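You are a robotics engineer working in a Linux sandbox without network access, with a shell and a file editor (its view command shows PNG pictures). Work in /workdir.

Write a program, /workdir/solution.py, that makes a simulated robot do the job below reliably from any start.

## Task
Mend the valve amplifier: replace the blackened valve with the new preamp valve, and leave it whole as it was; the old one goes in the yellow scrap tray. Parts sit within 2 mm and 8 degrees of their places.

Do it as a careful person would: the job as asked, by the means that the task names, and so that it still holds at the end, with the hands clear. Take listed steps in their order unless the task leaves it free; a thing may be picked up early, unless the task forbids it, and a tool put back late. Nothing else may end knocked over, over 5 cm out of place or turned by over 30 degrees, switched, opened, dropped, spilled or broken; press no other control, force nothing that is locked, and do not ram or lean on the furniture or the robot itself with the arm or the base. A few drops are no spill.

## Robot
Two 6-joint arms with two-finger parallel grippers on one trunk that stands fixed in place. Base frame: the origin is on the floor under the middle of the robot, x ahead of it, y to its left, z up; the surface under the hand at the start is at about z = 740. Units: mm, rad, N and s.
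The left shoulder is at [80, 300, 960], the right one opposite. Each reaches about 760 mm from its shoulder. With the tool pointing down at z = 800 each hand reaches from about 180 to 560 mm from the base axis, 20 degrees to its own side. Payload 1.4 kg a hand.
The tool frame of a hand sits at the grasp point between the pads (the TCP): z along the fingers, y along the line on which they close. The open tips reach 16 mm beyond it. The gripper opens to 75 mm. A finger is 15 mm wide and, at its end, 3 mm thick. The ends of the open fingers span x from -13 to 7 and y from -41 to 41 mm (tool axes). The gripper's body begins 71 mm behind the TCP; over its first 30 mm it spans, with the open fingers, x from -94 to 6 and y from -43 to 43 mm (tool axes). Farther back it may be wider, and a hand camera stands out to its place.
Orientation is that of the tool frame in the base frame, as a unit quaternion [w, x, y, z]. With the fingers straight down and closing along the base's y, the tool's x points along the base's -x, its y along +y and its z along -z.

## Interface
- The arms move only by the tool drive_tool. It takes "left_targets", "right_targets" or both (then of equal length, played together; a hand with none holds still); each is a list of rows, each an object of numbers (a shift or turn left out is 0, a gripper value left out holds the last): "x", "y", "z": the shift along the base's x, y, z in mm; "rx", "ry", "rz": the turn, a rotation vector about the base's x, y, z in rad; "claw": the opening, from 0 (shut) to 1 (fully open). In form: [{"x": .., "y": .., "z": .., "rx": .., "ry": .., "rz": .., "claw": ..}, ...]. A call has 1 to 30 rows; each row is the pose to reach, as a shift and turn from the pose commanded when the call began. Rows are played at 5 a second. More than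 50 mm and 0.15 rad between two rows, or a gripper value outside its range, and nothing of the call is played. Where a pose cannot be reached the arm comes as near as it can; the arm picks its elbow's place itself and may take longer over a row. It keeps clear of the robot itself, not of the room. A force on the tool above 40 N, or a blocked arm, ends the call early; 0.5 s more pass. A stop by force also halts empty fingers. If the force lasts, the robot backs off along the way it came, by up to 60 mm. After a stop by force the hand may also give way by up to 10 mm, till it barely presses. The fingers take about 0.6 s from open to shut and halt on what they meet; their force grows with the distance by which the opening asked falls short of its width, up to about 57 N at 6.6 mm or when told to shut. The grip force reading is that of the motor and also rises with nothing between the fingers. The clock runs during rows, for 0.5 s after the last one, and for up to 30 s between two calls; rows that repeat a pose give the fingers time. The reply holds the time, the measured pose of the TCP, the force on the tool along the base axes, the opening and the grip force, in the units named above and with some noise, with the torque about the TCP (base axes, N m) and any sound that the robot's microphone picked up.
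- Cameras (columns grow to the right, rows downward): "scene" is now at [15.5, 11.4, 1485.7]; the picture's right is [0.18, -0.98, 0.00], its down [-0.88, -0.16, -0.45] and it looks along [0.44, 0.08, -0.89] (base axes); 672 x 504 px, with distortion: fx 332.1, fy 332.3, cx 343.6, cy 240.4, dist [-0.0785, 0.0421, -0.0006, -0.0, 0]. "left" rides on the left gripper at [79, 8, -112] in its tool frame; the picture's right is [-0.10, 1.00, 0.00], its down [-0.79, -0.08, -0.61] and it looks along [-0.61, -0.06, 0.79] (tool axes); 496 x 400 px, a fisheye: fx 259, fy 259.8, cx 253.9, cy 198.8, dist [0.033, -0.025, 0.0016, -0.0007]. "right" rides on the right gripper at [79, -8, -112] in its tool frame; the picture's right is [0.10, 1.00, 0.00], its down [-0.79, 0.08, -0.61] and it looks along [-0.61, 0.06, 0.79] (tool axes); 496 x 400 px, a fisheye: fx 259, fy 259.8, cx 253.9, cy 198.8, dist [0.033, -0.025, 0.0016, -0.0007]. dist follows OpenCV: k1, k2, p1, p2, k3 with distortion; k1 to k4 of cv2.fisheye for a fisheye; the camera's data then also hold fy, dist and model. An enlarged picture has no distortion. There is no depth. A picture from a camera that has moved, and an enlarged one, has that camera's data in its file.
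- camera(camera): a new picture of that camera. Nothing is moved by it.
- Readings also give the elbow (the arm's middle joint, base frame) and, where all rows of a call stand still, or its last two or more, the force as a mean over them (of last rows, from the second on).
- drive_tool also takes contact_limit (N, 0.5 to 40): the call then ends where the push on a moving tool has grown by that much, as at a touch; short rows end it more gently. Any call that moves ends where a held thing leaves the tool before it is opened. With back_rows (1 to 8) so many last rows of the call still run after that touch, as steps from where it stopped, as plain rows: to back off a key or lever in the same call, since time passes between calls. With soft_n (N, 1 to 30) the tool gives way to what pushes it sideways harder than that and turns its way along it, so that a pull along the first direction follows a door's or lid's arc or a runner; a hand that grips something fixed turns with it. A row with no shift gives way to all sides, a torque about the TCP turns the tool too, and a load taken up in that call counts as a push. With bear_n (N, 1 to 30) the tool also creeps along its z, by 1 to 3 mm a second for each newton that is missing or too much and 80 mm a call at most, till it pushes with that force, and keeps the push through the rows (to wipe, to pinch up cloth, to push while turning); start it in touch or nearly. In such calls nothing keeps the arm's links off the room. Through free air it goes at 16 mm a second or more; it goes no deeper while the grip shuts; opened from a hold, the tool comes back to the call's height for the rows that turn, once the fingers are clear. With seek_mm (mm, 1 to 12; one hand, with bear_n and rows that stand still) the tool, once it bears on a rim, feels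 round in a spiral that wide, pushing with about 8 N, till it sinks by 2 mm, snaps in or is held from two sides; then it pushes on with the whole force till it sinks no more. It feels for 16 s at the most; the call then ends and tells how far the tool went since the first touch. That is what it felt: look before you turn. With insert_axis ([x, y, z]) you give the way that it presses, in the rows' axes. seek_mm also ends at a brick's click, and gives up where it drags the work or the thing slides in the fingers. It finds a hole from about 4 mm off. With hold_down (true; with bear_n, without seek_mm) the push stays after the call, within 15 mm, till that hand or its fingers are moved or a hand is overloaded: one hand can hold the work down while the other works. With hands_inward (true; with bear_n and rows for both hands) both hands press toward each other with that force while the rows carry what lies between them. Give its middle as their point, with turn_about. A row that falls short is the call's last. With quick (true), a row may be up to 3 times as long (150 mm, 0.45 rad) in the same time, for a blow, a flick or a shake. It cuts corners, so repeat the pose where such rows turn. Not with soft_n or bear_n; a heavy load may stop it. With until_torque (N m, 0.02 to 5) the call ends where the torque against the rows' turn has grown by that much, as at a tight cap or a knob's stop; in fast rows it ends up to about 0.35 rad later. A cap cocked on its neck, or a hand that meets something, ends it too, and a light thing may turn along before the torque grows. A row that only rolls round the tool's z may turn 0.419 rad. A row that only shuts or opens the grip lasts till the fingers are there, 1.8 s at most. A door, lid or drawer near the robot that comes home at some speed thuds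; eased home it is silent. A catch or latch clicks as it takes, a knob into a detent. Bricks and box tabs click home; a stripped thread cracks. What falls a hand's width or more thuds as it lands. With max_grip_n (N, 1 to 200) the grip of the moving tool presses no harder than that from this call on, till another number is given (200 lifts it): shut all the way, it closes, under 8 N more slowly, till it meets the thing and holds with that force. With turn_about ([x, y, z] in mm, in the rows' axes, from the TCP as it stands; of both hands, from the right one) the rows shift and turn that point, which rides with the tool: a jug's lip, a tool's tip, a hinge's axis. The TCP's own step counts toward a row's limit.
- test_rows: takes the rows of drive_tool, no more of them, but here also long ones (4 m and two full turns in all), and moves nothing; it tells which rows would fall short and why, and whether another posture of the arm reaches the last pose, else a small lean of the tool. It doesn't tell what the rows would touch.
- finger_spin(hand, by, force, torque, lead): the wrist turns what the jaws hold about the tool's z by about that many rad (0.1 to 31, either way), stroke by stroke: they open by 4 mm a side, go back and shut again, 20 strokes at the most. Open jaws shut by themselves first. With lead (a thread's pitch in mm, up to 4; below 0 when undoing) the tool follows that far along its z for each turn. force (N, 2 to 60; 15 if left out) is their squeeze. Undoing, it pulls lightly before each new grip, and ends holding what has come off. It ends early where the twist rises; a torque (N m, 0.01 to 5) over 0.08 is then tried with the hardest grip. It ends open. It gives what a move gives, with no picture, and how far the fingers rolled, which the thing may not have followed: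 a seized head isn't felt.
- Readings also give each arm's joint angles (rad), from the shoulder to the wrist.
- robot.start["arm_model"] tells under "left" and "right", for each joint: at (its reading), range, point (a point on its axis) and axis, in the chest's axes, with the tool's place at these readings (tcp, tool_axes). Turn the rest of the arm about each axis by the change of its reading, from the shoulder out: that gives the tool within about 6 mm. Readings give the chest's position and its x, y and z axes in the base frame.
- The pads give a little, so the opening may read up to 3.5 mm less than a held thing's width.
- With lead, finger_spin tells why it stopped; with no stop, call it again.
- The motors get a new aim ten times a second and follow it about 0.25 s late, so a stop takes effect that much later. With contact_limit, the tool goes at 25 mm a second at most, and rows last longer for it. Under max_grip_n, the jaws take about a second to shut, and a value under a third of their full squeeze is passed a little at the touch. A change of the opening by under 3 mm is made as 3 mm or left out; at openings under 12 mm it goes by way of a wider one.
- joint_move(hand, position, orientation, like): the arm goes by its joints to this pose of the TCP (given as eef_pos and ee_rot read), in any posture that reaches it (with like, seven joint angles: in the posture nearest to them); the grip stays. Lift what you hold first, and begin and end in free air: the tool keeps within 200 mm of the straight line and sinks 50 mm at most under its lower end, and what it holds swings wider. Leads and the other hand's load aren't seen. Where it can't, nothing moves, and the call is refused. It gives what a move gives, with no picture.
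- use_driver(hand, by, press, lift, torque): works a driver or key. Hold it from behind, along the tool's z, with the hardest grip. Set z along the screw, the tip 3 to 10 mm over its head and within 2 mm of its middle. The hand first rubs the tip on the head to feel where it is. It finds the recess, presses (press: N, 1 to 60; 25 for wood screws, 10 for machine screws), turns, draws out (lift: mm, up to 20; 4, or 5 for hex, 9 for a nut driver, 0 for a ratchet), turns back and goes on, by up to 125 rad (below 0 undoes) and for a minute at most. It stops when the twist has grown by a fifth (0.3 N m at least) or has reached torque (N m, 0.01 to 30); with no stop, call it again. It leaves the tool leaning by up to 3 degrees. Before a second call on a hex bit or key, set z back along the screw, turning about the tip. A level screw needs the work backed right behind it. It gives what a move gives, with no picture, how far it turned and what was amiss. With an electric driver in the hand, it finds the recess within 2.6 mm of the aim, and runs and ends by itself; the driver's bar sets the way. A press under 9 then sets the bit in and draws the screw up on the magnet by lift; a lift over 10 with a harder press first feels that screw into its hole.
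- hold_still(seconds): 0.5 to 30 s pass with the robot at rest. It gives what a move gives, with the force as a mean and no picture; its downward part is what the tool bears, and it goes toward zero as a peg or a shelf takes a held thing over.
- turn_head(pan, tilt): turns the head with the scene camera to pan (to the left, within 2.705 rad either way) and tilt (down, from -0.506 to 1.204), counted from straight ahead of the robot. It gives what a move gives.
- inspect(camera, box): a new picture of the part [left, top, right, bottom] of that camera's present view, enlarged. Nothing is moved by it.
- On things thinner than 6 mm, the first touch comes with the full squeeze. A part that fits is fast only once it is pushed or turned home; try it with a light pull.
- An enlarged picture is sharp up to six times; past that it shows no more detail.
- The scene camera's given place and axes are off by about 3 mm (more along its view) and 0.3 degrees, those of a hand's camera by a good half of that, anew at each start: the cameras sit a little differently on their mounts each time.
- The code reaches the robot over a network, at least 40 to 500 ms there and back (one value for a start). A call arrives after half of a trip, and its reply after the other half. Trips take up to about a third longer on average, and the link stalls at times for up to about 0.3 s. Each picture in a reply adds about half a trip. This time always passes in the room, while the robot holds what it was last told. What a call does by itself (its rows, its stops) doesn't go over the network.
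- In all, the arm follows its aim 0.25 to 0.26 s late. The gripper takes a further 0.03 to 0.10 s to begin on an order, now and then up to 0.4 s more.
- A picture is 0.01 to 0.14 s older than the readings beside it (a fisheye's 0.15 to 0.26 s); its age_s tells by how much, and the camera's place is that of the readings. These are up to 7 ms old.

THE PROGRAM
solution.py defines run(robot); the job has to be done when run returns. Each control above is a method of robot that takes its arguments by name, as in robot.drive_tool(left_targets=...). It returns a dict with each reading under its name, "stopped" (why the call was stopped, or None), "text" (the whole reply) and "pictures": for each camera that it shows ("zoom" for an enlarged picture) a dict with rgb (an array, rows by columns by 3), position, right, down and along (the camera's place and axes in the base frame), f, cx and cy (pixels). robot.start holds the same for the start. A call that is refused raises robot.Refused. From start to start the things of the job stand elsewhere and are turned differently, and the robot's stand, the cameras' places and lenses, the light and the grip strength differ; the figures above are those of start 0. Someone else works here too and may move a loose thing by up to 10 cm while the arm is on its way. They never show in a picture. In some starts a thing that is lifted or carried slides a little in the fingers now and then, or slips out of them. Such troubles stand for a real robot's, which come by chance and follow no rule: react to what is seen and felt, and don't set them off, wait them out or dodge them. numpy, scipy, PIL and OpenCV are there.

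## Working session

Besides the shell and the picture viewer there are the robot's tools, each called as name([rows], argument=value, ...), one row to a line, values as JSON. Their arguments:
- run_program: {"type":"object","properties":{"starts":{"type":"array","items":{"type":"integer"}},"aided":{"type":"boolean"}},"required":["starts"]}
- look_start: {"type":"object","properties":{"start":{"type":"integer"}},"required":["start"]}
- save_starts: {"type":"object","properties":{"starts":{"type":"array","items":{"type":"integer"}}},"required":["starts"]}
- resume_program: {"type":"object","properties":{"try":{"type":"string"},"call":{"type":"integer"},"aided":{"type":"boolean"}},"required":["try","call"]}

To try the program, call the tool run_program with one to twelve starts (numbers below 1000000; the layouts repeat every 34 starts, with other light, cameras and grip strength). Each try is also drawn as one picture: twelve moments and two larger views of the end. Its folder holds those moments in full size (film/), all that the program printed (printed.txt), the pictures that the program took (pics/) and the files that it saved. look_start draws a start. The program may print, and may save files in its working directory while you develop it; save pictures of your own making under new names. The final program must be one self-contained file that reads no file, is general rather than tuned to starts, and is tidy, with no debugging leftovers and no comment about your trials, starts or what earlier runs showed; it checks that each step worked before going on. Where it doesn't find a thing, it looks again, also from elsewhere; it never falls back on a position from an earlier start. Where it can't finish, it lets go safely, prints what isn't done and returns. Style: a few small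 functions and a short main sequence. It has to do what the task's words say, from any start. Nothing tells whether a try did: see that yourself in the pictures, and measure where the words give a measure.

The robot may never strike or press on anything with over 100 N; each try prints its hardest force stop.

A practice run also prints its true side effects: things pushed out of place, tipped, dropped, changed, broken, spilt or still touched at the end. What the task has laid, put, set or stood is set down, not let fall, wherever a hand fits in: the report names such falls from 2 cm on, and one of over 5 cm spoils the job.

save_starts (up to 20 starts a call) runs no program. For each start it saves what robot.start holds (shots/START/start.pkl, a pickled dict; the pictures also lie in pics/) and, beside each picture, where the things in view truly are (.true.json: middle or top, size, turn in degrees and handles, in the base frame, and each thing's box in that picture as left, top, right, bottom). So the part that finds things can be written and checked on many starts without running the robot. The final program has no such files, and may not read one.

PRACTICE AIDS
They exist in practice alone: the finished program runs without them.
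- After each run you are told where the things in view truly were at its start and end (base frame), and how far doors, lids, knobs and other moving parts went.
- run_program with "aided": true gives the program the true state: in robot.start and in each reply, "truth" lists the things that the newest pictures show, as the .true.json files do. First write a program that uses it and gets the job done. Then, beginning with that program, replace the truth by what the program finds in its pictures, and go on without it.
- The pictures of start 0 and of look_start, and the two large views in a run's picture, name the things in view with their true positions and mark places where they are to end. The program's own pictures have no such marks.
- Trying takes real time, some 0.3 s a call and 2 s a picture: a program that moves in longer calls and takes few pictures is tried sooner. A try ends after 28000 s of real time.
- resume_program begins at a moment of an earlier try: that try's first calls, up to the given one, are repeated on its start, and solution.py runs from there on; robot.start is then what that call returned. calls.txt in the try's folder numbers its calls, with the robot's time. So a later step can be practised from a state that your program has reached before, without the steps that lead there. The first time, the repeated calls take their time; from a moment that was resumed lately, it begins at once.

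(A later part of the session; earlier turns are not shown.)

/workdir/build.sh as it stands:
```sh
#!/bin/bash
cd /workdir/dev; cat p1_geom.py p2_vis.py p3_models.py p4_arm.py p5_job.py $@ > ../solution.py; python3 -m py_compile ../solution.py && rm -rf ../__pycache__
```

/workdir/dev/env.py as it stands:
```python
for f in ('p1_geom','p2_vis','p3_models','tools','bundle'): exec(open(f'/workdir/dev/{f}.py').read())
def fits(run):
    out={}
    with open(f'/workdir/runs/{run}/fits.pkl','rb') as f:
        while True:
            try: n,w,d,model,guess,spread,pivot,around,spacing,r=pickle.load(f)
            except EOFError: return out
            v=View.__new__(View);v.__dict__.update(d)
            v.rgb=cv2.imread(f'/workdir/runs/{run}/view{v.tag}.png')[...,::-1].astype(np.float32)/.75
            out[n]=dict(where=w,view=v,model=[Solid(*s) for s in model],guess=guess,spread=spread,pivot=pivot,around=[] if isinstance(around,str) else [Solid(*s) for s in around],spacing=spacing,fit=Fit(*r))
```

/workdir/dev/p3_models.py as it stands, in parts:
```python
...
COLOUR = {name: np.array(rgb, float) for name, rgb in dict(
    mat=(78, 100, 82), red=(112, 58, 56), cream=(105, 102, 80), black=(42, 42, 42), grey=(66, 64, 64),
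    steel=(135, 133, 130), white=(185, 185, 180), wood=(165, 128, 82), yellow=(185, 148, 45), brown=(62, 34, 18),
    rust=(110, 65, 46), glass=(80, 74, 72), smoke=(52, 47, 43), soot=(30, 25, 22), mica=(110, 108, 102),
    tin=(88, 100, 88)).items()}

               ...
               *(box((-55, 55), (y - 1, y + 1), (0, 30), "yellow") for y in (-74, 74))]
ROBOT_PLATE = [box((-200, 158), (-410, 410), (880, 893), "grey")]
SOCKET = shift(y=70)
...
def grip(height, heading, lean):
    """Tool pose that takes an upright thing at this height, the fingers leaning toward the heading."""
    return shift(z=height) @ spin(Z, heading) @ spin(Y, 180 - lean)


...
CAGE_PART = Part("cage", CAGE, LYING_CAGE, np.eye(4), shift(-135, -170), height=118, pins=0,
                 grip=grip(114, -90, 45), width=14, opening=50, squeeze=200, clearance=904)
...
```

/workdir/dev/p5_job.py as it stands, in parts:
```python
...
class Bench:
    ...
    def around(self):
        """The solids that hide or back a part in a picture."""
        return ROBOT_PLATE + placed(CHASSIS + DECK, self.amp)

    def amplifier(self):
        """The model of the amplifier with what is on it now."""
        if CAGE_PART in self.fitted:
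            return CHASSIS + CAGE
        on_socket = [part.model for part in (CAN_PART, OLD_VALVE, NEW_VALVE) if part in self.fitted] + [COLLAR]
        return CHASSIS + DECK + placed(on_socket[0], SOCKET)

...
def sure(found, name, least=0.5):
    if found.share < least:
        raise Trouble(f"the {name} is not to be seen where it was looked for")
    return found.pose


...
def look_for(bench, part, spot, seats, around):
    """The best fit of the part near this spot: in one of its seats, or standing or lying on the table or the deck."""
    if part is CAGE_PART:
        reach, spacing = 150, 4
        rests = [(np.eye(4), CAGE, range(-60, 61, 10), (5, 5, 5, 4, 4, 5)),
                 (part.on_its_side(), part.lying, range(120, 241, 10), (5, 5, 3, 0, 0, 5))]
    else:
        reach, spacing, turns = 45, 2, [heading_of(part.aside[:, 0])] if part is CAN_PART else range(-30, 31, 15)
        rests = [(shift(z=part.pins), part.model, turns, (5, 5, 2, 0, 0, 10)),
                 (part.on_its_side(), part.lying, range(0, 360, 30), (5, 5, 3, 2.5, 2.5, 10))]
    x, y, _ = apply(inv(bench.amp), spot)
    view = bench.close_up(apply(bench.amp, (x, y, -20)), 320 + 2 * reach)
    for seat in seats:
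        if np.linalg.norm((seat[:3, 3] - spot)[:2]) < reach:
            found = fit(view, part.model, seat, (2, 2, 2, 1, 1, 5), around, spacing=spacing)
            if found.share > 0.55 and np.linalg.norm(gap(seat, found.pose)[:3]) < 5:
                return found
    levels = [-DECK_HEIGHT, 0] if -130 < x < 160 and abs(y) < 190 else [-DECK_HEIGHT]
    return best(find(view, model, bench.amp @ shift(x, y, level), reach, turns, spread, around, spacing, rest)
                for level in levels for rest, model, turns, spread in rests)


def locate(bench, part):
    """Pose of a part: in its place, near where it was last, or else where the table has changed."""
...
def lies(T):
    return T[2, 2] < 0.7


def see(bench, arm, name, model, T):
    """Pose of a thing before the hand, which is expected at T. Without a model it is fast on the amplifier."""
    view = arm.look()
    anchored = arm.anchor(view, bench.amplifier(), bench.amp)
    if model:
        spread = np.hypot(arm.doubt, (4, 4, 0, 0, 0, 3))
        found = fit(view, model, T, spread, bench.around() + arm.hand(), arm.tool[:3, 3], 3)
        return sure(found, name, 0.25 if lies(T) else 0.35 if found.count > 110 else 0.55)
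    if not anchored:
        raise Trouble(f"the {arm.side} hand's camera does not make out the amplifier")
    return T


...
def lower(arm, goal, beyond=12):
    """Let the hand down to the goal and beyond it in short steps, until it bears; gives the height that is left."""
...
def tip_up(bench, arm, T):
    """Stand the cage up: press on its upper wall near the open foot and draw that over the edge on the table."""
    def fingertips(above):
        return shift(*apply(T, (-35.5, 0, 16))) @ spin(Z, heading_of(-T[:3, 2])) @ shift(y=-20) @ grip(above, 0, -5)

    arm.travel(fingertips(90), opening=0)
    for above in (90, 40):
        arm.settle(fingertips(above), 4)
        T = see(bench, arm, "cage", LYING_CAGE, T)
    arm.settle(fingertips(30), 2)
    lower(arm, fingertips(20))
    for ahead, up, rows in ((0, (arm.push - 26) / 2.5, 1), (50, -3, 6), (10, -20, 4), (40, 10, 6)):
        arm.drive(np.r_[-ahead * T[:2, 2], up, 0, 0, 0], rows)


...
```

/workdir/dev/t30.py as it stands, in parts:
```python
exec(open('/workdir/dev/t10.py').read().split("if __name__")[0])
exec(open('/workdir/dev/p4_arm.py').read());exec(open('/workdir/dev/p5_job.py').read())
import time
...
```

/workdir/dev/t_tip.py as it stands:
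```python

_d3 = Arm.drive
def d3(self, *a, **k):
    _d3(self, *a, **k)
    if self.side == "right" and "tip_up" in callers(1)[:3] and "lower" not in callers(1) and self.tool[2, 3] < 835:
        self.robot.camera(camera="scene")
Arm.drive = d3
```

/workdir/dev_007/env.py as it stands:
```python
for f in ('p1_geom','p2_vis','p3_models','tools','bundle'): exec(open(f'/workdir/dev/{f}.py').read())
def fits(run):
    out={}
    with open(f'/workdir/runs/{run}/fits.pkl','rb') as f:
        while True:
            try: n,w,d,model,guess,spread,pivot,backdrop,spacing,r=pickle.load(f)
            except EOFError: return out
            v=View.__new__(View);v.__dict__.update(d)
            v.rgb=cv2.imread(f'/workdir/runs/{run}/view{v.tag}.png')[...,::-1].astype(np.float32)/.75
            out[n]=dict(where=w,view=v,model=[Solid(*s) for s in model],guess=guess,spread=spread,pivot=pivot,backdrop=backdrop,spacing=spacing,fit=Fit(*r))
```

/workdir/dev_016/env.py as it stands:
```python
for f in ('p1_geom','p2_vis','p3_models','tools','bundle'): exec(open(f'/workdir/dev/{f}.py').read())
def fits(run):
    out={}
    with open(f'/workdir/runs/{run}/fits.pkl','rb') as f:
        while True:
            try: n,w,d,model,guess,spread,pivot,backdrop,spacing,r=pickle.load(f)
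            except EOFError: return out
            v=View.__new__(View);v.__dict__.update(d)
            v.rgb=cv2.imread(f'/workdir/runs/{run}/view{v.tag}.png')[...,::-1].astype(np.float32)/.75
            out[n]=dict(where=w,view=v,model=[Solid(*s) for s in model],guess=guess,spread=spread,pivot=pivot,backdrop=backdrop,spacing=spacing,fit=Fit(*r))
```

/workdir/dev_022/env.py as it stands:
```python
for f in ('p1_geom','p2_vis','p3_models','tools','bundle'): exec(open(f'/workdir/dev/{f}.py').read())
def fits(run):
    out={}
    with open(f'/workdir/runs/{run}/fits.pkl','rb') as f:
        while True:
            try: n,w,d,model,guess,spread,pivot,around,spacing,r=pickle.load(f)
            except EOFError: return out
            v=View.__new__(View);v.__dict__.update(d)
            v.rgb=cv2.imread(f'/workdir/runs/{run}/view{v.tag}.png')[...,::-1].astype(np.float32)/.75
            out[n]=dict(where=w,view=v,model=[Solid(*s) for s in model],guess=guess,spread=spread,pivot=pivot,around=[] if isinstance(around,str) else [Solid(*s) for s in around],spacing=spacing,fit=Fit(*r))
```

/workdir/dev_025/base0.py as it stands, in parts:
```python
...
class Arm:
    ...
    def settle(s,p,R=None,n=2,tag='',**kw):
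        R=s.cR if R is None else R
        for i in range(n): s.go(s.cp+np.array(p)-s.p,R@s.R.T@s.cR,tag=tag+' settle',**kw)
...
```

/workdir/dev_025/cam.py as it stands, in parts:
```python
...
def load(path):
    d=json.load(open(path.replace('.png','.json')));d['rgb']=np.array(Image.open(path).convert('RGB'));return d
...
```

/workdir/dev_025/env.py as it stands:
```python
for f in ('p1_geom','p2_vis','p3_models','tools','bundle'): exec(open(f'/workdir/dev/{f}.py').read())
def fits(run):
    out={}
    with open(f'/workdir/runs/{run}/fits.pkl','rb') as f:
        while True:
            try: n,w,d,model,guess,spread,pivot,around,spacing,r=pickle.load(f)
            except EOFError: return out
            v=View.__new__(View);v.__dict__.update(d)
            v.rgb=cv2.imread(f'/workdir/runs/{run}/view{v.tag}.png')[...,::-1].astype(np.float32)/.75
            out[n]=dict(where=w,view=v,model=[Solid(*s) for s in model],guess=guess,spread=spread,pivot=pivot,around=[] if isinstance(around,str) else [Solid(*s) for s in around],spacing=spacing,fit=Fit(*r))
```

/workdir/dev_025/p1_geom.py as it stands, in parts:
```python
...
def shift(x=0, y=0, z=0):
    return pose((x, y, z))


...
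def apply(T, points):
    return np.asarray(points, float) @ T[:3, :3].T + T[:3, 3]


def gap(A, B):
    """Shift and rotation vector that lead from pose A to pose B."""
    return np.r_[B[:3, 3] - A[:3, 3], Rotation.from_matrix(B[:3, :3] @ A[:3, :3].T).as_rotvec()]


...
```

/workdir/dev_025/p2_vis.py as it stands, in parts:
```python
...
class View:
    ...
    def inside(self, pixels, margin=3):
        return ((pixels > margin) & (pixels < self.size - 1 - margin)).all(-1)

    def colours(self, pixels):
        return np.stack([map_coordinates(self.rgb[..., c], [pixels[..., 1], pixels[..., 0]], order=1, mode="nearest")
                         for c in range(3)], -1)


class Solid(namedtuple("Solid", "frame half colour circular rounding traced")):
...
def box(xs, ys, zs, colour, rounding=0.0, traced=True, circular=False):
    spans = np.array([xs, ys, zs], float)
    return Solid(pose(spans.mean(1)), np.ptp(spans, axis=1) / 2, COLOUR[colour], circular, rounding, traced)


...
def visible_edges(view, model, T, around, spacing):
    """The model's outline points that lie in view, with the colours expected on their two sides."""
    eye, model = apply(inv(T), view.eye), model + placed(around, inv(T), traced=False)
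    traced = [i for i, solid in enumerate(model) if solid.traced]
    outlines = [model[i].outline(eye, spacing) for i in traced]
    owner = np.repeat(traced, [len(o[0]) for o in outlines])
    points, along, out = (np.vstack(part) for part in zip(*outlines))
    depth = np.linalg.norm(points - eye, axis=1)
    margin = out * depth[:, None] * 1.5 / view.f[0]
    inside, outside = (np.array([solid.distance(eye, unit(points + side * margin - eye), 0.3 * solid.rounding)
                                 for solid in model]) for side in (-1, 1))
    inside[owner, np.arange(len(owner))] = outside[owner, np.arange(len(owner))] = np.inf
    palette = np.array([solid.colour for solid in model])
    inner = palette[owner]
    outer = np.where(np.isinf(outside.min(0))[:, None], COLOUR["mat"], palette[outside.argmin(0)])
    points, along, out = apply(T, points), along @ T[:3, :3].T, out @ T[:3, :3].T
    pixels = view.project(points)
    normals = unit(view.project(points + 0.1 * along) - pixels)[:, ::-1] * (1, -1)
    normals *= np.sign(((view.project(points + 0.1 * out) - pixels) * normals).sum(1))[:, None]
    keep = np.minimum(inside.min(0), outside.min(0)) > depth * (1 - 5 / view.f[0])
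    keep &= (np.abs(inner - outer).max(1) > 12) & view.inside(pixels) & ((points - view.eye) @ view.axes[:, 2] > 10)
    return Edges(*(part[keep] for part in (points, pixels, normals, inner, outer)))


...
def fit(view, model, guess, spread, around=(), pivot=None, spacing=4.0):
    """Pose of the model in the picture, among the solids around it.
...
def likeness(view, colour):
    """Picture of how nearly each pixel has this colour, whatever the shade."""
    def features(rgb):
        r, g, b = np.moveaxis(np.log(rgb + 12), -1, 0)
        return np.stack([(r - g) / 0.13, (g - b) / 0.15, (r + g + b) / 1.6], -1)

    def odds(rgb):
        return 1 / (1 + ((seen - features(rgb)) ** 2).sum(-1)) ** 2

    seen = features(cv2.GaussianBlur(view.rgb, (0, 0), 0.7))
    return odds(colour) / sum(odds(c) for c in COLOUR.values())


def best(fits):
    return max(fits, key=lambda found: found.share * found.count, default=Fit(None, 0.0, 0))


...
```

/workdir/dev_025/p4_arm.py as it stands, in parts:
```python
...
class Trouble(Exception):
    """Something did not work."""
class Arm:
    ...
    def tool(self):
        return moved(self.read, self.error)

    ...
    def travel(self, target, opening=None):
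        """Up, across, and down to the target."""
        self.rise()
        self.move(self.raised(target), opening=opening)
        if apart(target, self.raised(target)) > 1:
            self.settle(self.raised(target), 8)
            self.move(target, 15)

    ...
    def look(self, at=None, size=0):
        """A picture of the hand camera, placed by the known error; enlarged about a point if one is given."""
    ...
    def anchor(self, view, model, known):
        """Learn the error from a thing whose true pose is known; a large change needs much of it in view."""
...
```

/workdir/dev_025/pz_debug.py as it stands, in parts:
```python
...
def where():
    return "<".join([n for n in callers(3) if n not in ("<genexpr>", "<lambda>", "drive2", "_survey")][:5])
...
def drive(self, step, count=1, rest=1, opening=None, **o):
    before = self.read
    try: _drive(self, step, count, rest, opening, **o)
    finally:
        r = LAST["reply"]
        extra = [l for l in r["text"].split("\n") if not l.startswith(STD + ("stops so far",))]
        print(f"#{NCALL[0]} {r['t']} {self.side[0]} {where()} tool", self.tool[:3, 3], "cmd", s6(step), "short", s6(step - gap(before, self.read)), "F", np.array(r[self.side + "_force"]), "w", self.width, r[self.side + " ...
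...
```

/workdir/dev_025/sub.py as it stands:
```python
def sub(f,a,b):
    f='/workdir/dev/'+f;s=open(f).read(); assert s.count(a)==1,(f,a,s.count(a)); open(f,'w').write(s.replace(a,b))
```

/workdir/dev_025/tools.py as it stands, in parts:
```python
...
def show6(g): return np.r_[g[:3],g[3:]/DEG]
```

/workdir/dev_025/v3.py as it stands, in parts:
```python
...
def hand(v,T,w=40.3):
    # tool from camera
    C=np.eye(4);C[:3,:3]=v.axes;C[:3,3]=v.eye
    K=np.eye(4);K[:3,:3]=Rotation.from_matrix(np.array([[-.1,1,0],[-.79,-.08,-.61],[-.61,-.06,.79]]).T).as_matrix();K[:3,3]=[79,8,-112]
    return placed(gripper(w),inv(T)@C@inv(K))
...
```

```bash
cd /workdir && python3 - <<'EOF'
exec(open('dev/sub.py').read())
sub('p5_job.py','range(120, 241, 10), (5, 5, 3, 0, 0, 5))','range(120, 241, 10), (5, 5, 0, 0, 0, 5))')
sub('p2_vis.py','''    keep = np.minimum(inside.min(0)''','''    outer = np.where(np.isnan(outer), view.colours(pixels + 10 * normals), outer)
    keep = np.minimum(inside.min(0)''')
sub('p3_models.py','''    tin=(88, 100, 88)).items()}''','''    tin=(88, 100, 88), unknown=(np.nan,) * 3).items()}''')
sub('p3_models.py','''ROBOT_PLATE = [box((-200, 158), (-410, 410), (880, 893), "grey")]''','''ROBOT_SIDE = [box((-200, 158), (-410, 410), (880, 893), "grey"), box((-900, 230), (-2000, 2000), (720, 725), "unknown")]''')
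sub('p5_job.py','ROBOT_PLATE','ROBOT_SIDE')
sub('p2_vis.py','''    return odds(colour) / sum(odds(c) for c in COLOUR.values())''','''    return odds(colour) / np.nansum([odds(c) for c in COLOUR.values()], 0)''')
EOF
cat > dev/t33.py <<'EOF'
exec(open('/workdir/dev/env.py').read())
from multiprocessing import Pool
def one(run):
    out=[]
    for n,f in fits(run).items():
        if f['where'].startswith('see<fetch') and len(f['model'])==4 and f['model'][0].half[1]>100:
            r=fit(f['view'],f['model'],f['guess'],f['spread'],f['around']+ROBOT_SIDE[1:],f['pivot'],f['spacing'])
            h=lambda T:apply(T,(0,0,114))
            out.append(f"{run} {n} x {h(r.pose)[0]:.0f} old {f['fit'].share:.2f} {f['fit'].count} new {r.share:.2f} {r.count} d {h(r.pose)-h(f['fit'].pose)} {show6(gap(f['fit'].pose,r.pose))[3:]}")
    return out
np.set_printoptions(precision=1)
runs=[os.path.basename(d) for p in sys.argv[1:] for d in sorted(glob.glob(f'runs/{p}*'))]
with Pool(os.cpu_count()) as p:
    for o in p.map(one,runs): 
        if o: print(*o[:3],sep='\n')
EOF
nproc; python3 dev/t33.py 029 025 024
```

```text
2
029_start104 19 x 295 old 0.31 106 new 0.80 159 d [2.3 7.  6.3] [2.  4.2 0.2]
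029_start104 26 x 294 old 0.36 109 new 0.80 155 d [ 4.8 16.1  6.8] [ 0.3  5.1 -0.2]
029_start104 33 x 294 old 0.36 97 new 0.80 152 d [ 3.  11.2  5.3] [ 0.4  3.1 -0.1]
029_start106 19 x 307 old 0.25 104 new 0.80 159 d [ 6.3 16.2  5.9] [ 0.4  4.8 -0.4]
029_start106 26 x 306 old 0.21 83 new 0.81 155 d [1.2 2.7 2.6] [1.2 1.3 0.2]
029_start106 33 x 307 old 0.26 87 new 0.79 148 d [2.9 7.6 4. ] [ 0.9  2.3 -0. ]
029_start109 19 x 262 old 0.31 115 new 0.72 138 d [ 6.5 17.3  8.3] [ 1.1  5.7 -0.2]
029_start109 26 x 261 old 0.25 91 new 0.73 139 d [4.  8.4 8.3] [2.9 5.6 0.2]
029_start109 33 x 264 old 0.31 93 new 0.71 130 d [ 4.6 12.6  7.4] [1.3 4.2 0. ]
029_start110 19 x 211 old 0.41 100 new 0.81 156 d [-0.8  5.9  4.7] [ 1.1 -0.2  0.4]
029_start110 26 x 212 old 0.42 96 new 0.80 151 d [-1.   5.9  5.2] [ 1.1 -0.4  0.4]
029_start110 33 x 211 old 0.42 93 new 0.79 143 d [-1.2  5.7  5.3] [ 1.2 -0.8  0.4]
029_start111 19 x 262 old 0.40 120 new 0.68 136 d [ 3.1 15.3  7.6] [0.5 2.7 0. ]
029_start111 23 x 261 old 0.27 115 new 0.74 161 d [2.3 7.6 5. ] [1.1 3.7 0.2]
029_start111 30 x 262 old 0.42 121 new 0.68 135 d [ 3.6 18.2  9.2] [0.5 3.3 0. ]
029_start116 19 x 266 old 0.38 101 new 0.68 140 d [-0.1 -0.2 -0.2] [ 0.  -0.2 -0. ]
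029_start116 40 x 311 old 0.18 65 new 0.21 79 d [-1.8  3.5  3.3] [ 4.9 -2.3  8. ]
029_start117 19 x 204 old 0.39 99 new 0.81 163 d [-0.7  6.4  5. ] [ 1.  -1.3  0.3]
029_start117 26 x 204 old 0.40 99 new 0.80 157 d [-1.1  5.1  4. ] [ 0.8 -2.1  0.4]
029_start117 33 x 204 old 0.40 98 new 0.78 152 d [1.5 6.4 4.1] [1.1 2.6 0. ]
025_start106 87 x 346 old 0.83 166 new 0.79 159 d [ 0.2 -0.  -0. ] [-0.   0.4 -0. ]
025_start106 91 x 345 old 0.89 185 new 0.88 184 d [ 0.  0. -0.] [0. 0. 0.]
025_start107 90 x 308 old 0.81 158 new 0.81 158 d [-0.  0.  0.] [-0. -0.  0.]
025_start107 94 x 307 old 0.83 176 new 0.70 153 d [0.  0.1 0. ] [-0.   0.1 -0. ]
025_start108 91 x 230 old 0.81 162 new 0.84 164 d [ 0.8 -0.8 -0.7] [-0.2  1.  -0.2]
025_start108 95 x 232 old 0.97 197 new 0.98 197 d [-0.  -0.3 -0.4] [-0.2 -0.2 -0.2]
025_start109 84 x 300 old 0.81 157 new 0.81 157 d [0. 0. 0.] [0. 0. 0.]
025_start109 88 x 300 old 0.94 194 new 0.87 184 d [0.  0.1 0. ] [-0.   0.1 -0. ]
025_start109 97 x 232 old 0.33 86 new 0.40 88 d [-10.   -5.4  -4.8] [-1.   1.3 -1.4]
025_start110 82 x 247 old 0.81 161 new 0.80 149 d [ 2.3 -2.  -1.1] [-0.3  3.6 -0.2]
025_start110 86 x 246 old 0.88 182 new 0.89 182 d [ 0.1 -0.8 -0.5] [-0.2 -0.2 -0.1]
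025_start111 84 x 299 old 0.82 158 new 0.82 158 d [ 0.  0. -0.] [-0. -0. -0.]
025_start111 88 x 299 old 0.94 191 new 0.77 169 d [0.  0.1 0. ] [-0.   0.1 -0. ]
025_start112 84 x 301 old 0.82 163 new 0.82 163 d [-0.  0.  0.] [0. 0. 0.]
025_start112 88 x 299 old 0.92 186 new 0.72 158 d [ 0.1 -0.  -0. ] [-0.   0.2 -0. ]
025_start113 86 x 353 old 0.80 158 new 0.80 158 d [-0. -0. -0.] [-0.  0.  0.]
025_start113 90 x 352 old 0.96 198 new 0.96 198 d [-0. -0. -0.] [-0. -0.  0.]
025_start114 84 x 229 old 0.82 165 new 0.71 144 d [-0.2  1.3 -0.2] [-0.3 -0.4 -0. ]
025_start114 88 x 229 old 0.97 195 new 0.90 186 d [-0.  -0.3 -0.2] [-0.1 -0.1 -0.1]
025_start115 85 x 237 old 0.82 167 new 0.67 128 d [ 1.6  1.8 -1.3] [-0.9  2.5 -0.2]
025_start115 89 x 236 old 0.84 174 new 0.83 167 d [ 0.  -0.1 -0.1] [-0. -0. -0.]
025_start116 88 x 307 old 0.83 164 new 0.83 164 d [-0. -0. -0.] [-0.  0. -0.]
025_start116 92 x 306 old 0.82 171 new 0.69 149 d [0.  0.1 0. ] [-0.   0.1 -0. ]
025_start116 101 x 248 old 0.50 101 new 0.41 97 d [ 0.1 -4.6  2.9] [2.1 2.  1. ]
025_start117 84 x 237 old 0.82 167 new 0.81 159 d [ 2.4 -3.  -1.9] [-0.4  3.8 -0.3]
025_start117 88 x 233 old 0.79 167 new 0.60 137 d [-0.2 -1.1 -0.5] [-0.1 -0.7  0. ]
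024_start102 90 x 279 old 0.82 167 new 0.82 165 d [-0.  -0.2 -0.1] [-0.1 -0.1 -0. ]
024_start102 94 x 277 old 0.97 198 new 0.79 170 d [ 0.   0.1 -0. ] [-0.1  0.  -0. ]
024_start103 87 x 236 old 0.82 170 new 0.82 169 d [-0.2 -0.7 -0.6] [-0.2 -0.6 -0.1]
024_start103 91 x 234 old 0.97 200 new 0.93 198 d [-0.1 -0.5 -0.3] [-0.1 -0.3 -0. ]
024_start104 84 x 338 old 0.81 159 new 0.81 159 d [0. 0. 0.] [-0. -0.  0.]
024_start104 88 x 341 old 0.96 192 new 0.96 192 d [ 0.  0. -0.] [ 0.  0. -0.]
024_start105 86 x 238 old 0.82 172 new 0.74 155 d [-0.2 -0.7 -0.4] [-0.1 -0.5 -0. ]
024_start105 90 x 241 old 0.97 200 new 0.39 108 d [ 2.6 14.6  8.9] [-1.3  9.4 -1. ]
024_start80 84 x 235 old 0.81 165 new 0.81 162 d [-0.1 -0.4 -0.3] [-0.2 -0.3 -0.1]
024_start80 88 x 233 old 0.01 12 new 0.02 17 d [-10.   -5.7   1.6] [-1.4  2.3 -5.5]
024_start80 95 x 197 old 0.50 113 new 0.80 160 d [ 0.5 -6.1  2. ] [2.  1.5 0.3]
024_start81 87 x 233 old 0.81 167 new 0.80 153 d [-0.2 -0.7 -0.6] [-0.2 -0.5 -0.1]
024_start81 91 x 235 old 0.93 190 new 0.92 191 d [-0.  -0.5 -0.4] [-0.2 -0.2 -0.1]
024_start81 98 x 236 old 0.81 164 new 0.81 164 d [-0.   0.1 -0. ] [-0. -0. -0.]
024_start82 96 x 299 old 0.82 169 new 0.80 151 d [ 0.  -0.3 -0.3] [-0.1 -0.1 -0.1]
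024_start82 100 x 296 old 0.80 168 new 0.41 96 d [ 0.4 19.1  0.5] [-2.5  1.6 -1. ]
024_start83 87 x 238 old 0.81 163 new 0.81 163 d [-0.  0. -0.] [-0. -0.  0.]
024_start83 91 x 236 old 0.82 171 new 0.42 110 d [-0.9 -1.8  9.7] [-1.9  4.2 -1. ]
024_start84 99 x 253 old 0.81 159 new 0.81 159 d [-0. -0. -0.] [ 0. -0. -0.]
024_start84 103 x 251 old 0.81 173 new 0.63 141 d [-0.1 -0.6 -0.3] [-0.  -0.4 -0. ]
024_start85 84 x 285 old 0.83 170 new 0.83 170 d [ 0. -0. -0.] [-0.  0. -0.]
024_start85 88 x 284 old 0.97 193 new 0.87 180 d [ 0.   0.1 -0. ] [-0.  0. -0.]
024_start86 89 x 254 old 0.92 176 new 0.87 189 d [-0.3  0.1  0.1] [ 0.  -0.6  0. ]
024_start86 93 x 254 old 0.90 185 new 0.64 153 d [-0.  -0.3 -0.2] [-0.1 -0.2 -0. ]
024_start87 84 x 292 old 0.80 162 new 0.80 162 d [ 0. -0. -0.] [-0.  0.  0.]
024_start87 88 x 291 old 0.98 200 new 0.98 200 d [ 0.  0. -0.] [-0.  0. -0.]
```

```bash
cd /workdir && cat > dev/t33.py <<'EOF'
exec(open('/workdir/dev/env.py').read())
from multiprocessing import Pool
def one(run):
    out=[]
    for n,f in fits(run).items():
        if f['where'].startswith('see<fetch') and len(f['model'])==4 and f['model'][0].half[1]>100:
            h=lambda T:apply(T,(0,0,114))
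            rs=[fit(f['view'],f['model'],f['guess'],f['spread'],f['around']+[box((-900,lim),(-2000,2000),(720,725),c)],f['pivot'],f['spacing']) for c,lim in(("unknown",230),("wood",200),("black",200))]
            a=best([f['fit'],rs[0]]);b=best([f['fit'],*rs[1:]])
            if a is f['fit'] and b is f['fit']: continue
            out.append(f"{run} {n} old {f['fit'].share:.2f} {f['fit'].count} | unk {a.share:.2f} {a.count} {h(a.pose)-h(f['guess'])} | fixed {b.share:.2f} {b.count} {h(b.pose)-h(a.pose)}")
    return out
np.set_printoptions(precision=1)
runs=[os.path.basename(d) for p in sys.argv[1:] for d in sorted(glob.glob(f'runs/{p}*'))]
with Pool(os.cpu_count()) as p:
    for o in p.map(one,runs): 
        if o: print(*o[:4],sep='\n')
EOF
python3 dev/t33.py 029 025 024 023 022
```

```text
029_start104 19 old 0.31 106 | unk 0.80 159 [3.4 1.3 3.2] | fixed 0.78 153 [-0.2 -0.5 -0.4]
029_start104 26 old 0.36 109 | unk 0.80 155 [3.3 1.8 2.8] | fixed 0.78 149 [-0.2 -0.5 -0.5]
029_start104 33 old 0.36 97 | unk 0.80 152 [2.5 0.4 3. ] | fixed 0.77 145 [ 0.  -0.5 -0.5]
029_start104 40 old 0.32 115 | unk 0.80 159 [3.2 1.1 3.1] | fixed 0.79 155 [-0.1 -0.5 -0.4]
029_start106 19 old 0.25 104 | unk 0.80 159 [ 0.4 -2.4  1.1] | fixed 0.77 152 [-0.2 -0.5 -0.4]
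029_start106 26 old 0.21 83 | unk 0.81 155 [-0.2 -4.4 -0.6] | fixed 0.75 145 [-0.3 -0.7 -0.6]
029_start106 33 old 0.26 87 | unk 0.79 148 [ 0.1 -1.7  1.1] | fixed 0.74 137 [-0.4 -0.9 -0.7]
029_start106 40 old 0.28 107 | unk 0.80 156 [ 0.2 -2.6  1.2] | fixed 0.76 149 [-0.3 -0.6 -0.5]
029_start109 19 old 0.31 115 | unk 0.72 138 [ 5.3  0.8 -1. ] | fixed 0.77 146 [-0.3 -0.7 -0.7]
029_start109 26 old 0.25 91 | unk 0.73 139 [ 2.4 -0.3  1.2] | fixed 0.78 148 [-0.3 -0.6 -0.6]
029_start109 33 old 0.31 93 | unk 0.71 130 [6.7 2.5 2. ] | fixed 0.73 139 [-0.3 -0.8 -0.8]
029_start109 40 old 0.27 114 | unk 0.72 140 [4.3 0.8 1.6] | fixed 0.77 148 [-0.3 -0.8 -0.7]
029_start110 19 old 0.41 100 | unk 0.81 156 [1.5 1.  3.9] | fixed 0.68 147 [-0.  0.  0.]
029_start110 26 old 0.42 96 | unk 0.80 151 [2.  0.4 4.3] | fixed 0.55 135 [ 2.  -1.3 -0.4]
029_start110 33 old 0.42 93 | unk 0.79 143 [2.  0.9 4.4] | fixed 0.65 135 [0. 0. 0.]
029_start110 40 old 0.40 100 | unk 0.82 158 [2.1 0.6 5. ] | fixed 0.68 148 [-0.   0.1  0. ]
029_start111 19 old 0.40 120 | unk 0.68 136 [ 6.9  5.  -0.3] | fixed 0.78 149 [-0.6 -2.5 -0.6]
029_start111 23 old 0.27 115 | unk 0.74 161 [ 1.9 13.9  7. ] | fixed 0.80 165 [ 0.  -0.6 -0.4]
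029_start111 30 old 0.42 121 | unk 0.68 135 [6.3 6.3 2.7] | fixed 0.79 149 [-0.2 -0.9 -0.6]
029_start111 34 old 0.28 115 | unk 0.70 149 [ 2.5 17.5  8.3] | fixed 0.79 160 [-0.8 -3.5 -0.5]
029_start116 19 old 0.38 101 | unk 0.68 140 [ 2.5 -4.3  2.6] | fixed 0.75 153 [-1.6 -0.6 -0.8]
029_start116 40 old 0.18 65 | unk 0.21 79 [-3.8 -0.1  5.5] | fixed 0.20 81 [-0.1 -0.6 -0.2]
029_start117 19 old 0.39 99 | unk 0.81 163 [-5.2 -7.7  5. ] | fixed 0.64 150 [-0.1 -0.1  0. ]
029_start117 26 old 0.40 99 | unk 0.80 157 [-6.7 -7.9  4.8] | fixed 0.61 148 [ 2.3 -1.  -0.9]
029_start117 33 old 0.40 98 | unk 0.78 152 [ -4.  -10.7   4.8] | fixed 0.57 145 [ 0.1  0.7 -0. ]
029_start117 40 old 0.40 105 | unk 0.82 165 [-6.2 -7.7  5.2] | fixed 0.64 153 [-0.1 -0.1  0. ]
025_start107 90 old 0.81 158 | unk 0.81 158 [10.1  0.3  2.6] | fixed 0.81 158 [-0. -0. -0.]
025_start108 91 old 0.81 162 | unk 0.84 164 [-5.4  3.2  7. ] | fixed 0.81 162 [-0.8  0.8  0.7]
025_start108 95 old 0.97 197 | unk 0.98 197 [ 2.2 -0.6 -0.6] | fixed 0.97 197 [0.  0.3 0.4]
025_start109 84 old 0.81 157 | unk 0.81 157 [ 2.6  2.1 -0.9] | fixed 0.81 157 [ 0. -0. -0.]
025_start109 97 old 0.33 86 | unk 0.40 88 [ 4.5 13.  12. ] | fixed 0.46 107 [  0.1 -12.1 -10.4]
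025_start109 111 old 0.00 22 | unk 0.00 23 [3.6 2.4 3.9] | fixed 0.00 23 [0. 0. 0.]
025_start109 119 old 0.35 92 | unk 0.44 94 [5.1 0.7 0.9] | fixed 0.46 106 [ 0.1 -0.7 -0.5]
025_start110 86 old 0.88 182 | unk 0.89 182 [ 1.6 -0.8 -0.9] | fixed 0.88 182 [-0.1  0.8  0.5]
025_start111 84 old 0.82 158 | unk 0.82 158 [4.1 5.7 1.1] | fixed 0.82 158 [-0. -0.  0.]
025_start113 86 old 0.80 158 | unk 0.80 158 [ 3.5 -0.8  0.2] | fixed 0.80 158 [0. 0. 0.]
025_start113 90 old 0.96 198 | unk 0.96 198 [-0.6 -0.7 -1.1] | fixed 0.96 198 [0. 0. 0.]
025_start116 88 old 0.83 164 | unk 0.83 164 [ 4.4 -2.4  3.1] | fixed 0.83 164 [-0.  0.  0.]
025_start116 101 old 0.50 101 | unk 0.50 101 [18.9 17.9  8.9] | fixed 0.49 109 [ -8.4 -18.1  -7.7]
025_start116 121 old 0.18 74 | unk 0.20 78 [ 4.1 -1.3 -3.2] | fixed 0.20 79 [ 0. -0.  0.]
025_start116 129 old 0.50 101 | unk 0.50 101 [14.  19.8  9. ] | fixed 0.49 106 [  0.3 -10.5  -2.5]
024_start104 84 old 0.81 159 | unk 0.81 159 [-1.5  2.6  3.3] | fixed 0.81 159 [0. 0. 0.]
024_start80 88 old 0.01 12 | unk 0.02 17 [-1.4 -6.2  2.3] | fixed 0.05 44 [-5.5  5.7  0.4]
024_start80 95 old 0.50 113 | unk 0.80 160 [-6.3 -8.7  8.1] | fixed 0.60 149 [ 0.  -0.2 -0. ]
024_start80 97 old 0.51 140 | unk 0.97 190 [ 6.3  1.6 -5.6] | fixed 0.86 186 [ 0.1 -0.   0. ]
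024_start81 117 old 0.60 130 | unk 0.60 131 [-4.6  5.6  5.1] | fixed 0.60 131 [0. 0. 0.]
024_start82 96 old 0.82 169 | unk 0.82 169 [ 1.8 -9.   4.6] | fixed 0.82 169 [ 0. -0. -0.]
024_start83 87 old 0.81 163 | unk 0.81 163 [-0.5 -6.2  3.6] | fixed 0.81 163 [ 0. -0.  0.]
024_start85 84 old 0.83 170 | unk 0.83 170 [-9.6 -4.9 10.5] | fixed 0.83 170 [-0.  0.  0.]
024_start86 89 old 0.92 176 | unk 0.87 189 [ 9.8 -0.8  1.7] | fixed 0.92 176 [ 0.3 -0.1 -0.1]
024_start87 84 old 0.80 162 | unk 0.80 162 [-7.6 -0.7  8.8] | fixed 0.80 162 [-0.  0.  0.]
023_start68 99 old 0.87 184 | unk 0.88 184 [-0.  -2.5 -1.5] | fixed 0.87 184 [0. 0. 0.]
023_start71 99 old 0.85 177 | unk 0.88 181 [ 0.5 -0.8 -1.5] | fixed 0.85 177 [-0.   0.8  0.4]
023_start73 95 old 0.80 154 | unk 0.80 154 [ 7.8  5.3 -0.8] | fixed 0.80 154 [0. 0. 0.]
023_start73 99 old 0.93 190 | unk 0.93 190 [-0.2 -0.  -0.5] | fixed 0.93 190 [-0.  -0.1 -0. ]
023_start74 24 old 0.80 154 | unk 0.80 154 [-2.  -0.3  4.1] | fixed 0.80 154 [-0.   0.1  0.1]
023_start75 87 old 0.83 176 | unk 0.83 176 [ -7.1 -25.9   0.8] | fixed 0.83 176 [0. 0. 0.]
023_start75 91 old 0.08 65 | unk 0.38 108 [-21.3   5.4  -0.4] | fixed 0.41 126 [-0.2 -5.3 -0.1]
023_start75 98 old 0.81 159 | unk 0.81 159 [4.2 1.8 3.2] | fixed 0.81 159 [-0.   0.1  0.1]
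023_start75 102 old 0.44 132 | unk 0.96 193 [-0.9 -1.2 -1.1] | fixed 0.90 193 [ 0.1 -0.3 -0.2]
023_start76 91 old 0.81 161 | unk 0.81 161 [ 8.8 -4.   3.4] | fixed 0.81 161 [-0.   0.   0.1]
023_start77 89 old 0.82 157 | unk 0.82 157 [5.7 6.9 1.2] | fixed 0.82 157 [-0.  0.  0.]
023_start78 91 old 0.82 173 | unk 0.82 173 [-0.8  0.  -3. ] | fixed 0.82 173 [0. 0. 0.]
022_start17 90 old 0.96 195 | unk 0.97 196 [ 0.5  0.5 -1. ] | fixed 0.96 195 [ 0. -0. -0.]
022_start2 90 old 0.89 185 | unk 0.89 185 [-0.6  0.9 -0.3] | fixed 0.90 186 [-0. -0. -0.]
022_start3 84 old 0.80 170 | unk 0.81 169 [-11.2  -7.   11.9] | fixed 0.80 170 [0.2 0.9 0.8]
022_start49 84 old 0.82 162 | unk 0.82 162 [-1.4 -6.3 -6.5] | fixed 0.82 162 [ 0. -0.  0.]
022_start51 100 old 0.96 191 | unk 0.96 191 [ 0.4  1.7 -0. ] | fixed 0.96 191 [0. 0. 0.]
022_start8 98 old 0.69 161 | unk 0.81 162 [ 5.2 -3.2  6.9] | fixed 0.69 161 [-0.   0.2  0.1]
022_start9 122 old 0.97 198 | unk 0.97 198 [ 0.6  0.8 -0.5] | fixed 0.97 198 [-0.  0. -0.]
```

```bash
cd /workdir && cat > dev/t34.py <<'EOF'
exec(open('/workdir/dev/env.py').read())
import collections
S=collections.defaultdict(list)
for d in sorted(glob.glob('runs/02[2-5]_*')+glob.glob('runs/01[789]_*')+glob.glob('runs/02[01]_*')):
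    try: f=open(d+'/fits.pkl','rb')
    except: continue
    while True:
        try: n,w,v,model,guess,spread,pivot,around,spacing,r=pickle.load(f)
        except EOFError: break
        if w.startswith('see<'):
            S[(len(model),round(float(model[0][1][1]),1),bool(guess[2,2]<.7))].append((round(r[1],2),int(r[2]),d[5:]+':'+str(n)))
for k,v in S.items():
    v.sort(); print(k,len(v),'median',v[len(v)//2][:2],'lowest',*v[:14],'\n')
EOF
python3 dev/t34.py
```

```text
(2, 21.1, True) 22 median (np.float64(0.46), 55) lowest (np.float64(0.26), 40, '019_start12:27') (np.float64(0.28), 38, '019_start12:10') (np.float64(0.3), 41, '019_start12:20') (np.float64(0.32), 47, '017_start12:27') (np.float64(0.32), 51, '019_start12:31') (np.float64(0.33), 42, '017_start12:38') (np.float64(0.35), 43, '019_start12:8') (np.float64(0.35), 47, '019_start12:42') (np.float64(0.38), 50, '017_start12:32') (np.float64(0.45), 51, '019_start12:53') (np.float64(0.45), 52, '019_start12:16') (np.float64(0.46), 55, '017_start12:46') (np.float64(0.47), 54, '019_start12:49') (np.float64(0.48), 61, '019_start12:38') 

(1, 75.0, False) 63 median (np.float64(0.76), 126) lowest (np.float64(0.67), 123, '023_start68:37') (np.float64(0.69), 124, '021_start44:35') (np.float64(0.7), 124, '021_start43:35') (np.float64(0.71), 124, '022_start8:37') (np.float64(0.71), 127, '021_start41:35') (np.float64(0.72), 118, '017_start2:35') (np.float64(0.72), 125, '021_start45:35') (np.float64(0.72), 125, '025_start112:35') (np.float64(0.72), 126, '022_start9:65') (np.float64(0.73), 119, '022_start2:39') (np.float64(0.73), 123, '023_start69:37') (np.float64(0.73), 125, '022_start6:37') (np.float64(0.73), 127, '021_start42:35') (np.float64(0.73), 127, '023_start72:37') 

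(8, 15.7, False) 126 median (np.float64(0.84), 157) lowest (np.float64(0.76), 152, '021_start38:48') (np.float64(0.77), 151, '022_start17:50') (np.float64(0.77), 151, '025_start110:46') (np.float64(0.78), 142, '021_start39:46') (np.float64(0.78), 153, '021_start19:63') (np.float64(0.79), 144, '025_start108:50') (np.float64(0.79), 148, '021_start39:48') (np.float64(0.79), 150, '022_start8:53') (np.float64(0.79), 152, '022_start2:50') (np.float64(0.79), 154, '022_start9:80') (np.float64(0.79), 155, '021_start43:48') (np.float64(0.79), 155, '021_start46:49') (np.float64(0.79), 155, '025_start107:52') (np.float64(0.79), 156, '025_start106:51') 

(3, 21.1, False) 138 median (np.float64(0.96), 58) lowest (np.float64(0.0), 0, '021_start40:63') (np.float64(0.0), 0, '022_start12:62') (np.float64(0.0), 0, '022_start51:63') (np.float64(0.0), 0, '022_start8:67') (np.float64(0.0), 0, '023_start68:65') (np.float64(0.0), 0, '023_start69:65') (np.float64(0.0), 0, '023_start70:70') (np.float64(0.0), 3, '019_start12:71') (np.float64(0.0), 4, '021_start46:63') (np.float64(0.01), 5, '025_start116:62') (np.float64(0.42), 42, '023_start73:69') (np.float64(0.84), 52, '017_start2:61') (np.float64(0.85), 55, '023_start70:77') (np.float64(0.85), 60, '021_start40:71') 

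(4, 111.8, False) 149 median (np.float64(0.82), 167) lowest (np.float64(0.0), 14, '025_start116:141') (np.float64(0.0), 21, '025_start109:142') (np.float64(0.0), 22, '025_start109:111') (np.float64(0.01), 12, '024_start80:88') (np.float64(0.06), 18, '025_start116:113') (np.float64(0.08), 65, '023_start75:91') (np.float64(0.16), 75, '021_start43:80') (np.float64(0.18), 74, '025_start116:121') (np.float64(0.31), 85, '025_start109:127') (np.float64(0.33), 86, '025_start109:97') (np.float64(0.35), 92, '025_start109:119') (np.float64(0.44), 132, '023_start75:102') (np.float64(0.5), 101, '025_start116:101') (np.float64(0.5), 101, '025_start116:129') 

(4, 21.1, True) 6 median (np.float64(0.57), 65) lowest (np.float64(0.48), 84, '020_start12:18') (np.float64(0.48), 85, '020_start12:14') (np.float64(0.54), 57, '020_start12:10') (np.float64(0.57), 65, '020_start12:8') (np.float64(0.75), 81, '020_start12:26') (np.float64(0.76), 87, '020_start12:22') 
```

```bash
cd /workdir && python3 - <<'EOF'
exec(open('dev/sub.py').read())
sub('p3_models.py','''ROBOT_SIDE = [box((-200, 158), (-410, 410), (880, 893), "grey"), box((-900, 230), (-2000, 2000), (720, 725), "unknown")]''','''ROBOT_PLATE = [box((-200, 158), (-410, 410), (880, 893), "grey")]
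OFF_THE_MAT = [box((-900, 230), (-2000, 2000), (720, 725), "unknown")]''')
sub('p5_job.py','ROBOT_SIDE','ROBOT_PLATE')
sub('p5_job.py','''        found = fit(view, model, T, spread, bench.around() + arm.hand(), arm.tool[:3, 3], 3)
        return sure(found, name, 0.25 if lies(T) else 0.35 if found.count > 110 else 0.55)''','''        found = best(fit(view, model, T, spread, bench.around() + arm.hand() + backdrop, arm.tool[:3, 3], 3)
                     for backdrop in ([], OFF_THE_MAT))
        return sure(found, name, 0.25 if lies(T) else 0.55)''')
sub('p5_job.py','''    lower(arm, fingertips(20))
''','''    if abs(lower(arm, fingertips(20))) > 8:
        raise Trouble("the fallen cage is not felt where it was seen")
''')
EOF
cat > dev/t_topple.py <<'EOF'

# ---- practice only: topple the cage as a fall did, to rehearse the recovery
JOB = [JOB[0], JOB[5]]
CAGE_PART.aside = shift(-109, -170)
_c4 = complete
def complete(bench, part, deliver, is_done):
    if deliver is put_in_place:
        arm, T = bench.right, bench.places[CAGE_PART]
        T = locate(bench, part)
        at = lambda z: shift(*apply(T, (-8, -68, z))) @ grip(20, 0, -15)
        arm.travel(at(150), opening=0)
        arm.anchor(arm.look(), bench.amplifier(), bench.amp)
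        arm.settle(at(104), 3)
        lower(arm, at(92))
        try:
            for x, z, n in ((0, (arm.push - 24) / 2.5, 1), (-60, -2, 6), (-15, 60, 3)):
                arm.drive(np.r_[x, 0, z, 0, 0, 0], n)
        except Trouble as t: print(t)
        bench.places[CAGE_PART] = T @ shift(-20)
    return _c4(bench, part, deliver, is_done)
EOF
./build.sh pz_debug.py t_tip.py t_topple.py
```

```text
(no output)
```

run_program(starts=[109,106,111,110], aided=true)

```text
start 109: the program ran to its end; ended at 184 s after 105 calls; force stops 0; side effects: none; picture: runs/030_start109/film.png
truly, at the start (base frame, mm): valve cage middle [427.0, 80.0, 861.0], turned -90.0 degrees; preamp valve middle [480.0, 310.0, 784.0], turned -90.0 degrees; power valve middle [427.0, 80.0, 833.0], turned -90.0 degrees; rectifier valve middle [427.0, 10.0, 829.0], turned -90.0 degrees; shield can middle [427.0, 150.0, 835.0], turned -90.0 degrees; yellow scrap tray top [511.0, -185.0, 744.0], turned -92.0 degrees; valve stand middle [480.0, 310.0, 752.0], turned -90.0 degrees; yellow scrap tray middle [511.0, -185.0, 755.0], turned -92.0 degrees; valve amplifier middle [450.0, 80.0, 800.0], turned -90.0 degrees; leaflet middle [717.0, 93.0, 873.0], turned -96.0 degrees
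truly, at the end (base frame, mm): valve cage middle [427.0, 79.0, 861.0], turned -90.0 degrees; preamp valve middle [480.0, 310.0, 784.0], turned -90.0 degrees; power valve middle [427.0, 80.0, 833.0], turned -90.0 degrees; rectifier valve middle [427.0, 10.0, 829.0], turned -90.0 degrees; shield can middle [427.0, 150.0, 835.0], turned -90.0 degrees; yellow scrap tray top [511.0, -185.0, 744.0], turned -92.0 degrees; valve stand middle [480.0, 310.0, 752.0], turned -90.0 degrees; yellow scrap tray middle [511.0, -185.0, 755.0], turned -92.0 degrees

start 106: the program ran to its end; ended at 216 s after 121 calls; force stops 0; side effects: none; picture: runs/030_start106/film.png
truly, at the start (base frame, mm): valve cage middle [477.0, 80.0, 861.0], turned -90.0 degrees; preamp valve middle [529.0, 319.0, 784.0], turned -86.0 degrees; power valve middle [477.0, 80.0, 833.0], turned -90.0 degrees; rectifier valve middle [477.0, 10.0, 829.0], turned -90.0 degrees; shield can middle [477.0, 150.0, 835.0], turned -90.0 degrees; yellow scrap tray top [540.0, -190.0, 744.0], turned -90.0 degrees; valve stand middle [529.0, 319.0, 752.0], turned -86.0 degrees; yellow scrap tray middle [540.0, -190.0, 755.0], turned -90.0 degrees; valve amplifier middle [500.0, 80.0, 800.0], turned -90.0 degrees; leaflet middle [759.0, -25.0, 873.0], turned -76.0 degrees
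truly, at the end (base frame, mm): valve cage middle [477.0, 80.0, 861.0], turned -90.0 degrees; preamp valve middle [529.0, 319.0, 784.0], turned -86.0 degrees; power valve middle [477.0, 80.0, 833.0], turned -90.0 degrees; rectifier valve middle [477.0, 10.0, 829.0], turned -90.0 degrees; shield can middle [477.0, 150.0, 835.0], turned -90.0 degrees; yellow scrap tray top [540.0, -190.0, 744.0], turned -90.0 degrees; valve stand middle [529.0, 319.0, 752.0], turned -86.0 degrees; yellow scrap tray middle [540.0, -190.0, 755.0], turned -90.0 degrees

start 111: the program ran to its end; ended at 213 s after 113 calls; force stops 0; side effects: none; picture: runs/030_start111/film.png
truly, at the start (base frame, mm): valve cage middle [427.0, -20.0, 861.0], turned -90.0 degrees; preamp valve middle [480.0, 210.0, 784.0], turned -90.0 degrees; power valve middle [427.0, -20.0, 833.0], turned -90.0 degrees; rectifier valve middle [427.0, -90.0, 829.0], turned -90.0 degrees; shield can middle [427.0, 50.0, 835.0], turned -90.0 degrees; yellow scrap tray top [484.0, -270.0, 744.0], turned -75.0 degrees; yellow scrap tray middle [484.0, -270.0, 755.0], turned -75.0 degrees; valve stand middle [480.0, 210.0, 752.0], turned -90.0 degrees; valve amplifier middle [450.0, -20.0, 800.0], turned -90.0 degrees; leaflet middle [736.0, -40.0, 873.0], turned -78.0 degrees
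truly, at the end (base frame, mm): valve cage middle [427.0, -21.0, 861.0], turned -90.0 degrees; preamp valve middle [480.0, 210.0, 784.0], turned -90.0 degrees; power valve middle [427.0, -20.0, 833.0], turned -90.0 degrees; rectifier valve middle [427.0, -90.0, 829.0], turned -90.0 degrees; shield can middle [427.0, 50.0, 835.0], turned -90.0 degrees; yellow scrap tray top [484.0, -270.0, 744.0], turned -75.0 degrees; yellow scrap tray middle [484.0, -270.0, 755.0], turned -75.0 degrees; valve stand middle [480.0, 210.0, 752.0], turned -90.0 degrees

start 110: the program ran to its end; ended at 220 s after 115 calls; force stops 0; side effects: none; picture: runs/030_start110/film.png
truly, at the start (base frame, mm): valve cage middle [377.0, 30.0, 861.0], turned -90.0 degrees; preamp valve middle [425.0, 276.0, 784.0], turned -96.0 degrees; power valve middle [377.0, 30.0, 833.0], turned -90.0 degrees; shield can middle [377.0, 100.0, 835.0], turned -90.0 degrees; yellow scrap tray top [442.0, -253.0, 744.0], turned -93.0 degrees; valve stand middle [425.0, 276.0, 752.0], turned -96.0 degrees; yellow scrap tray middle [442.0, -253.0, 755.0], turned -93.0 degrees; valve amplifier middle [400.0, 30.0, 800.0], turned -90.0 degrees; leaflet middle [667.0, 29.0, 873.0], turned -80.0 degrees
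truly, at the end (base frame, mm): valve cage middle [378.0, 29.0, 861.0], turned -90.0 degrees; preamp valve middle [425.0, 276.0, 784.0], turned -96.0 degrees; power valve middle [377.0, 30.0, 833.0], turned -90.0 degrees; rectifier valve middle [377.0, -40.0, 829.0], turned -90.0 degrees; shield can middle [377.0, 100.0, 835.0], turned -90.0 degrees; yellow scrap tray top [442.0, -253.0, 744.0], turned -93.0 degrees; valve stand middle [425.0, 276.0, 752.0], turned -96.0 degrees; yellow scrap tray middle [442.0, -253.0, 755.0], turned -93.0 degrees
```

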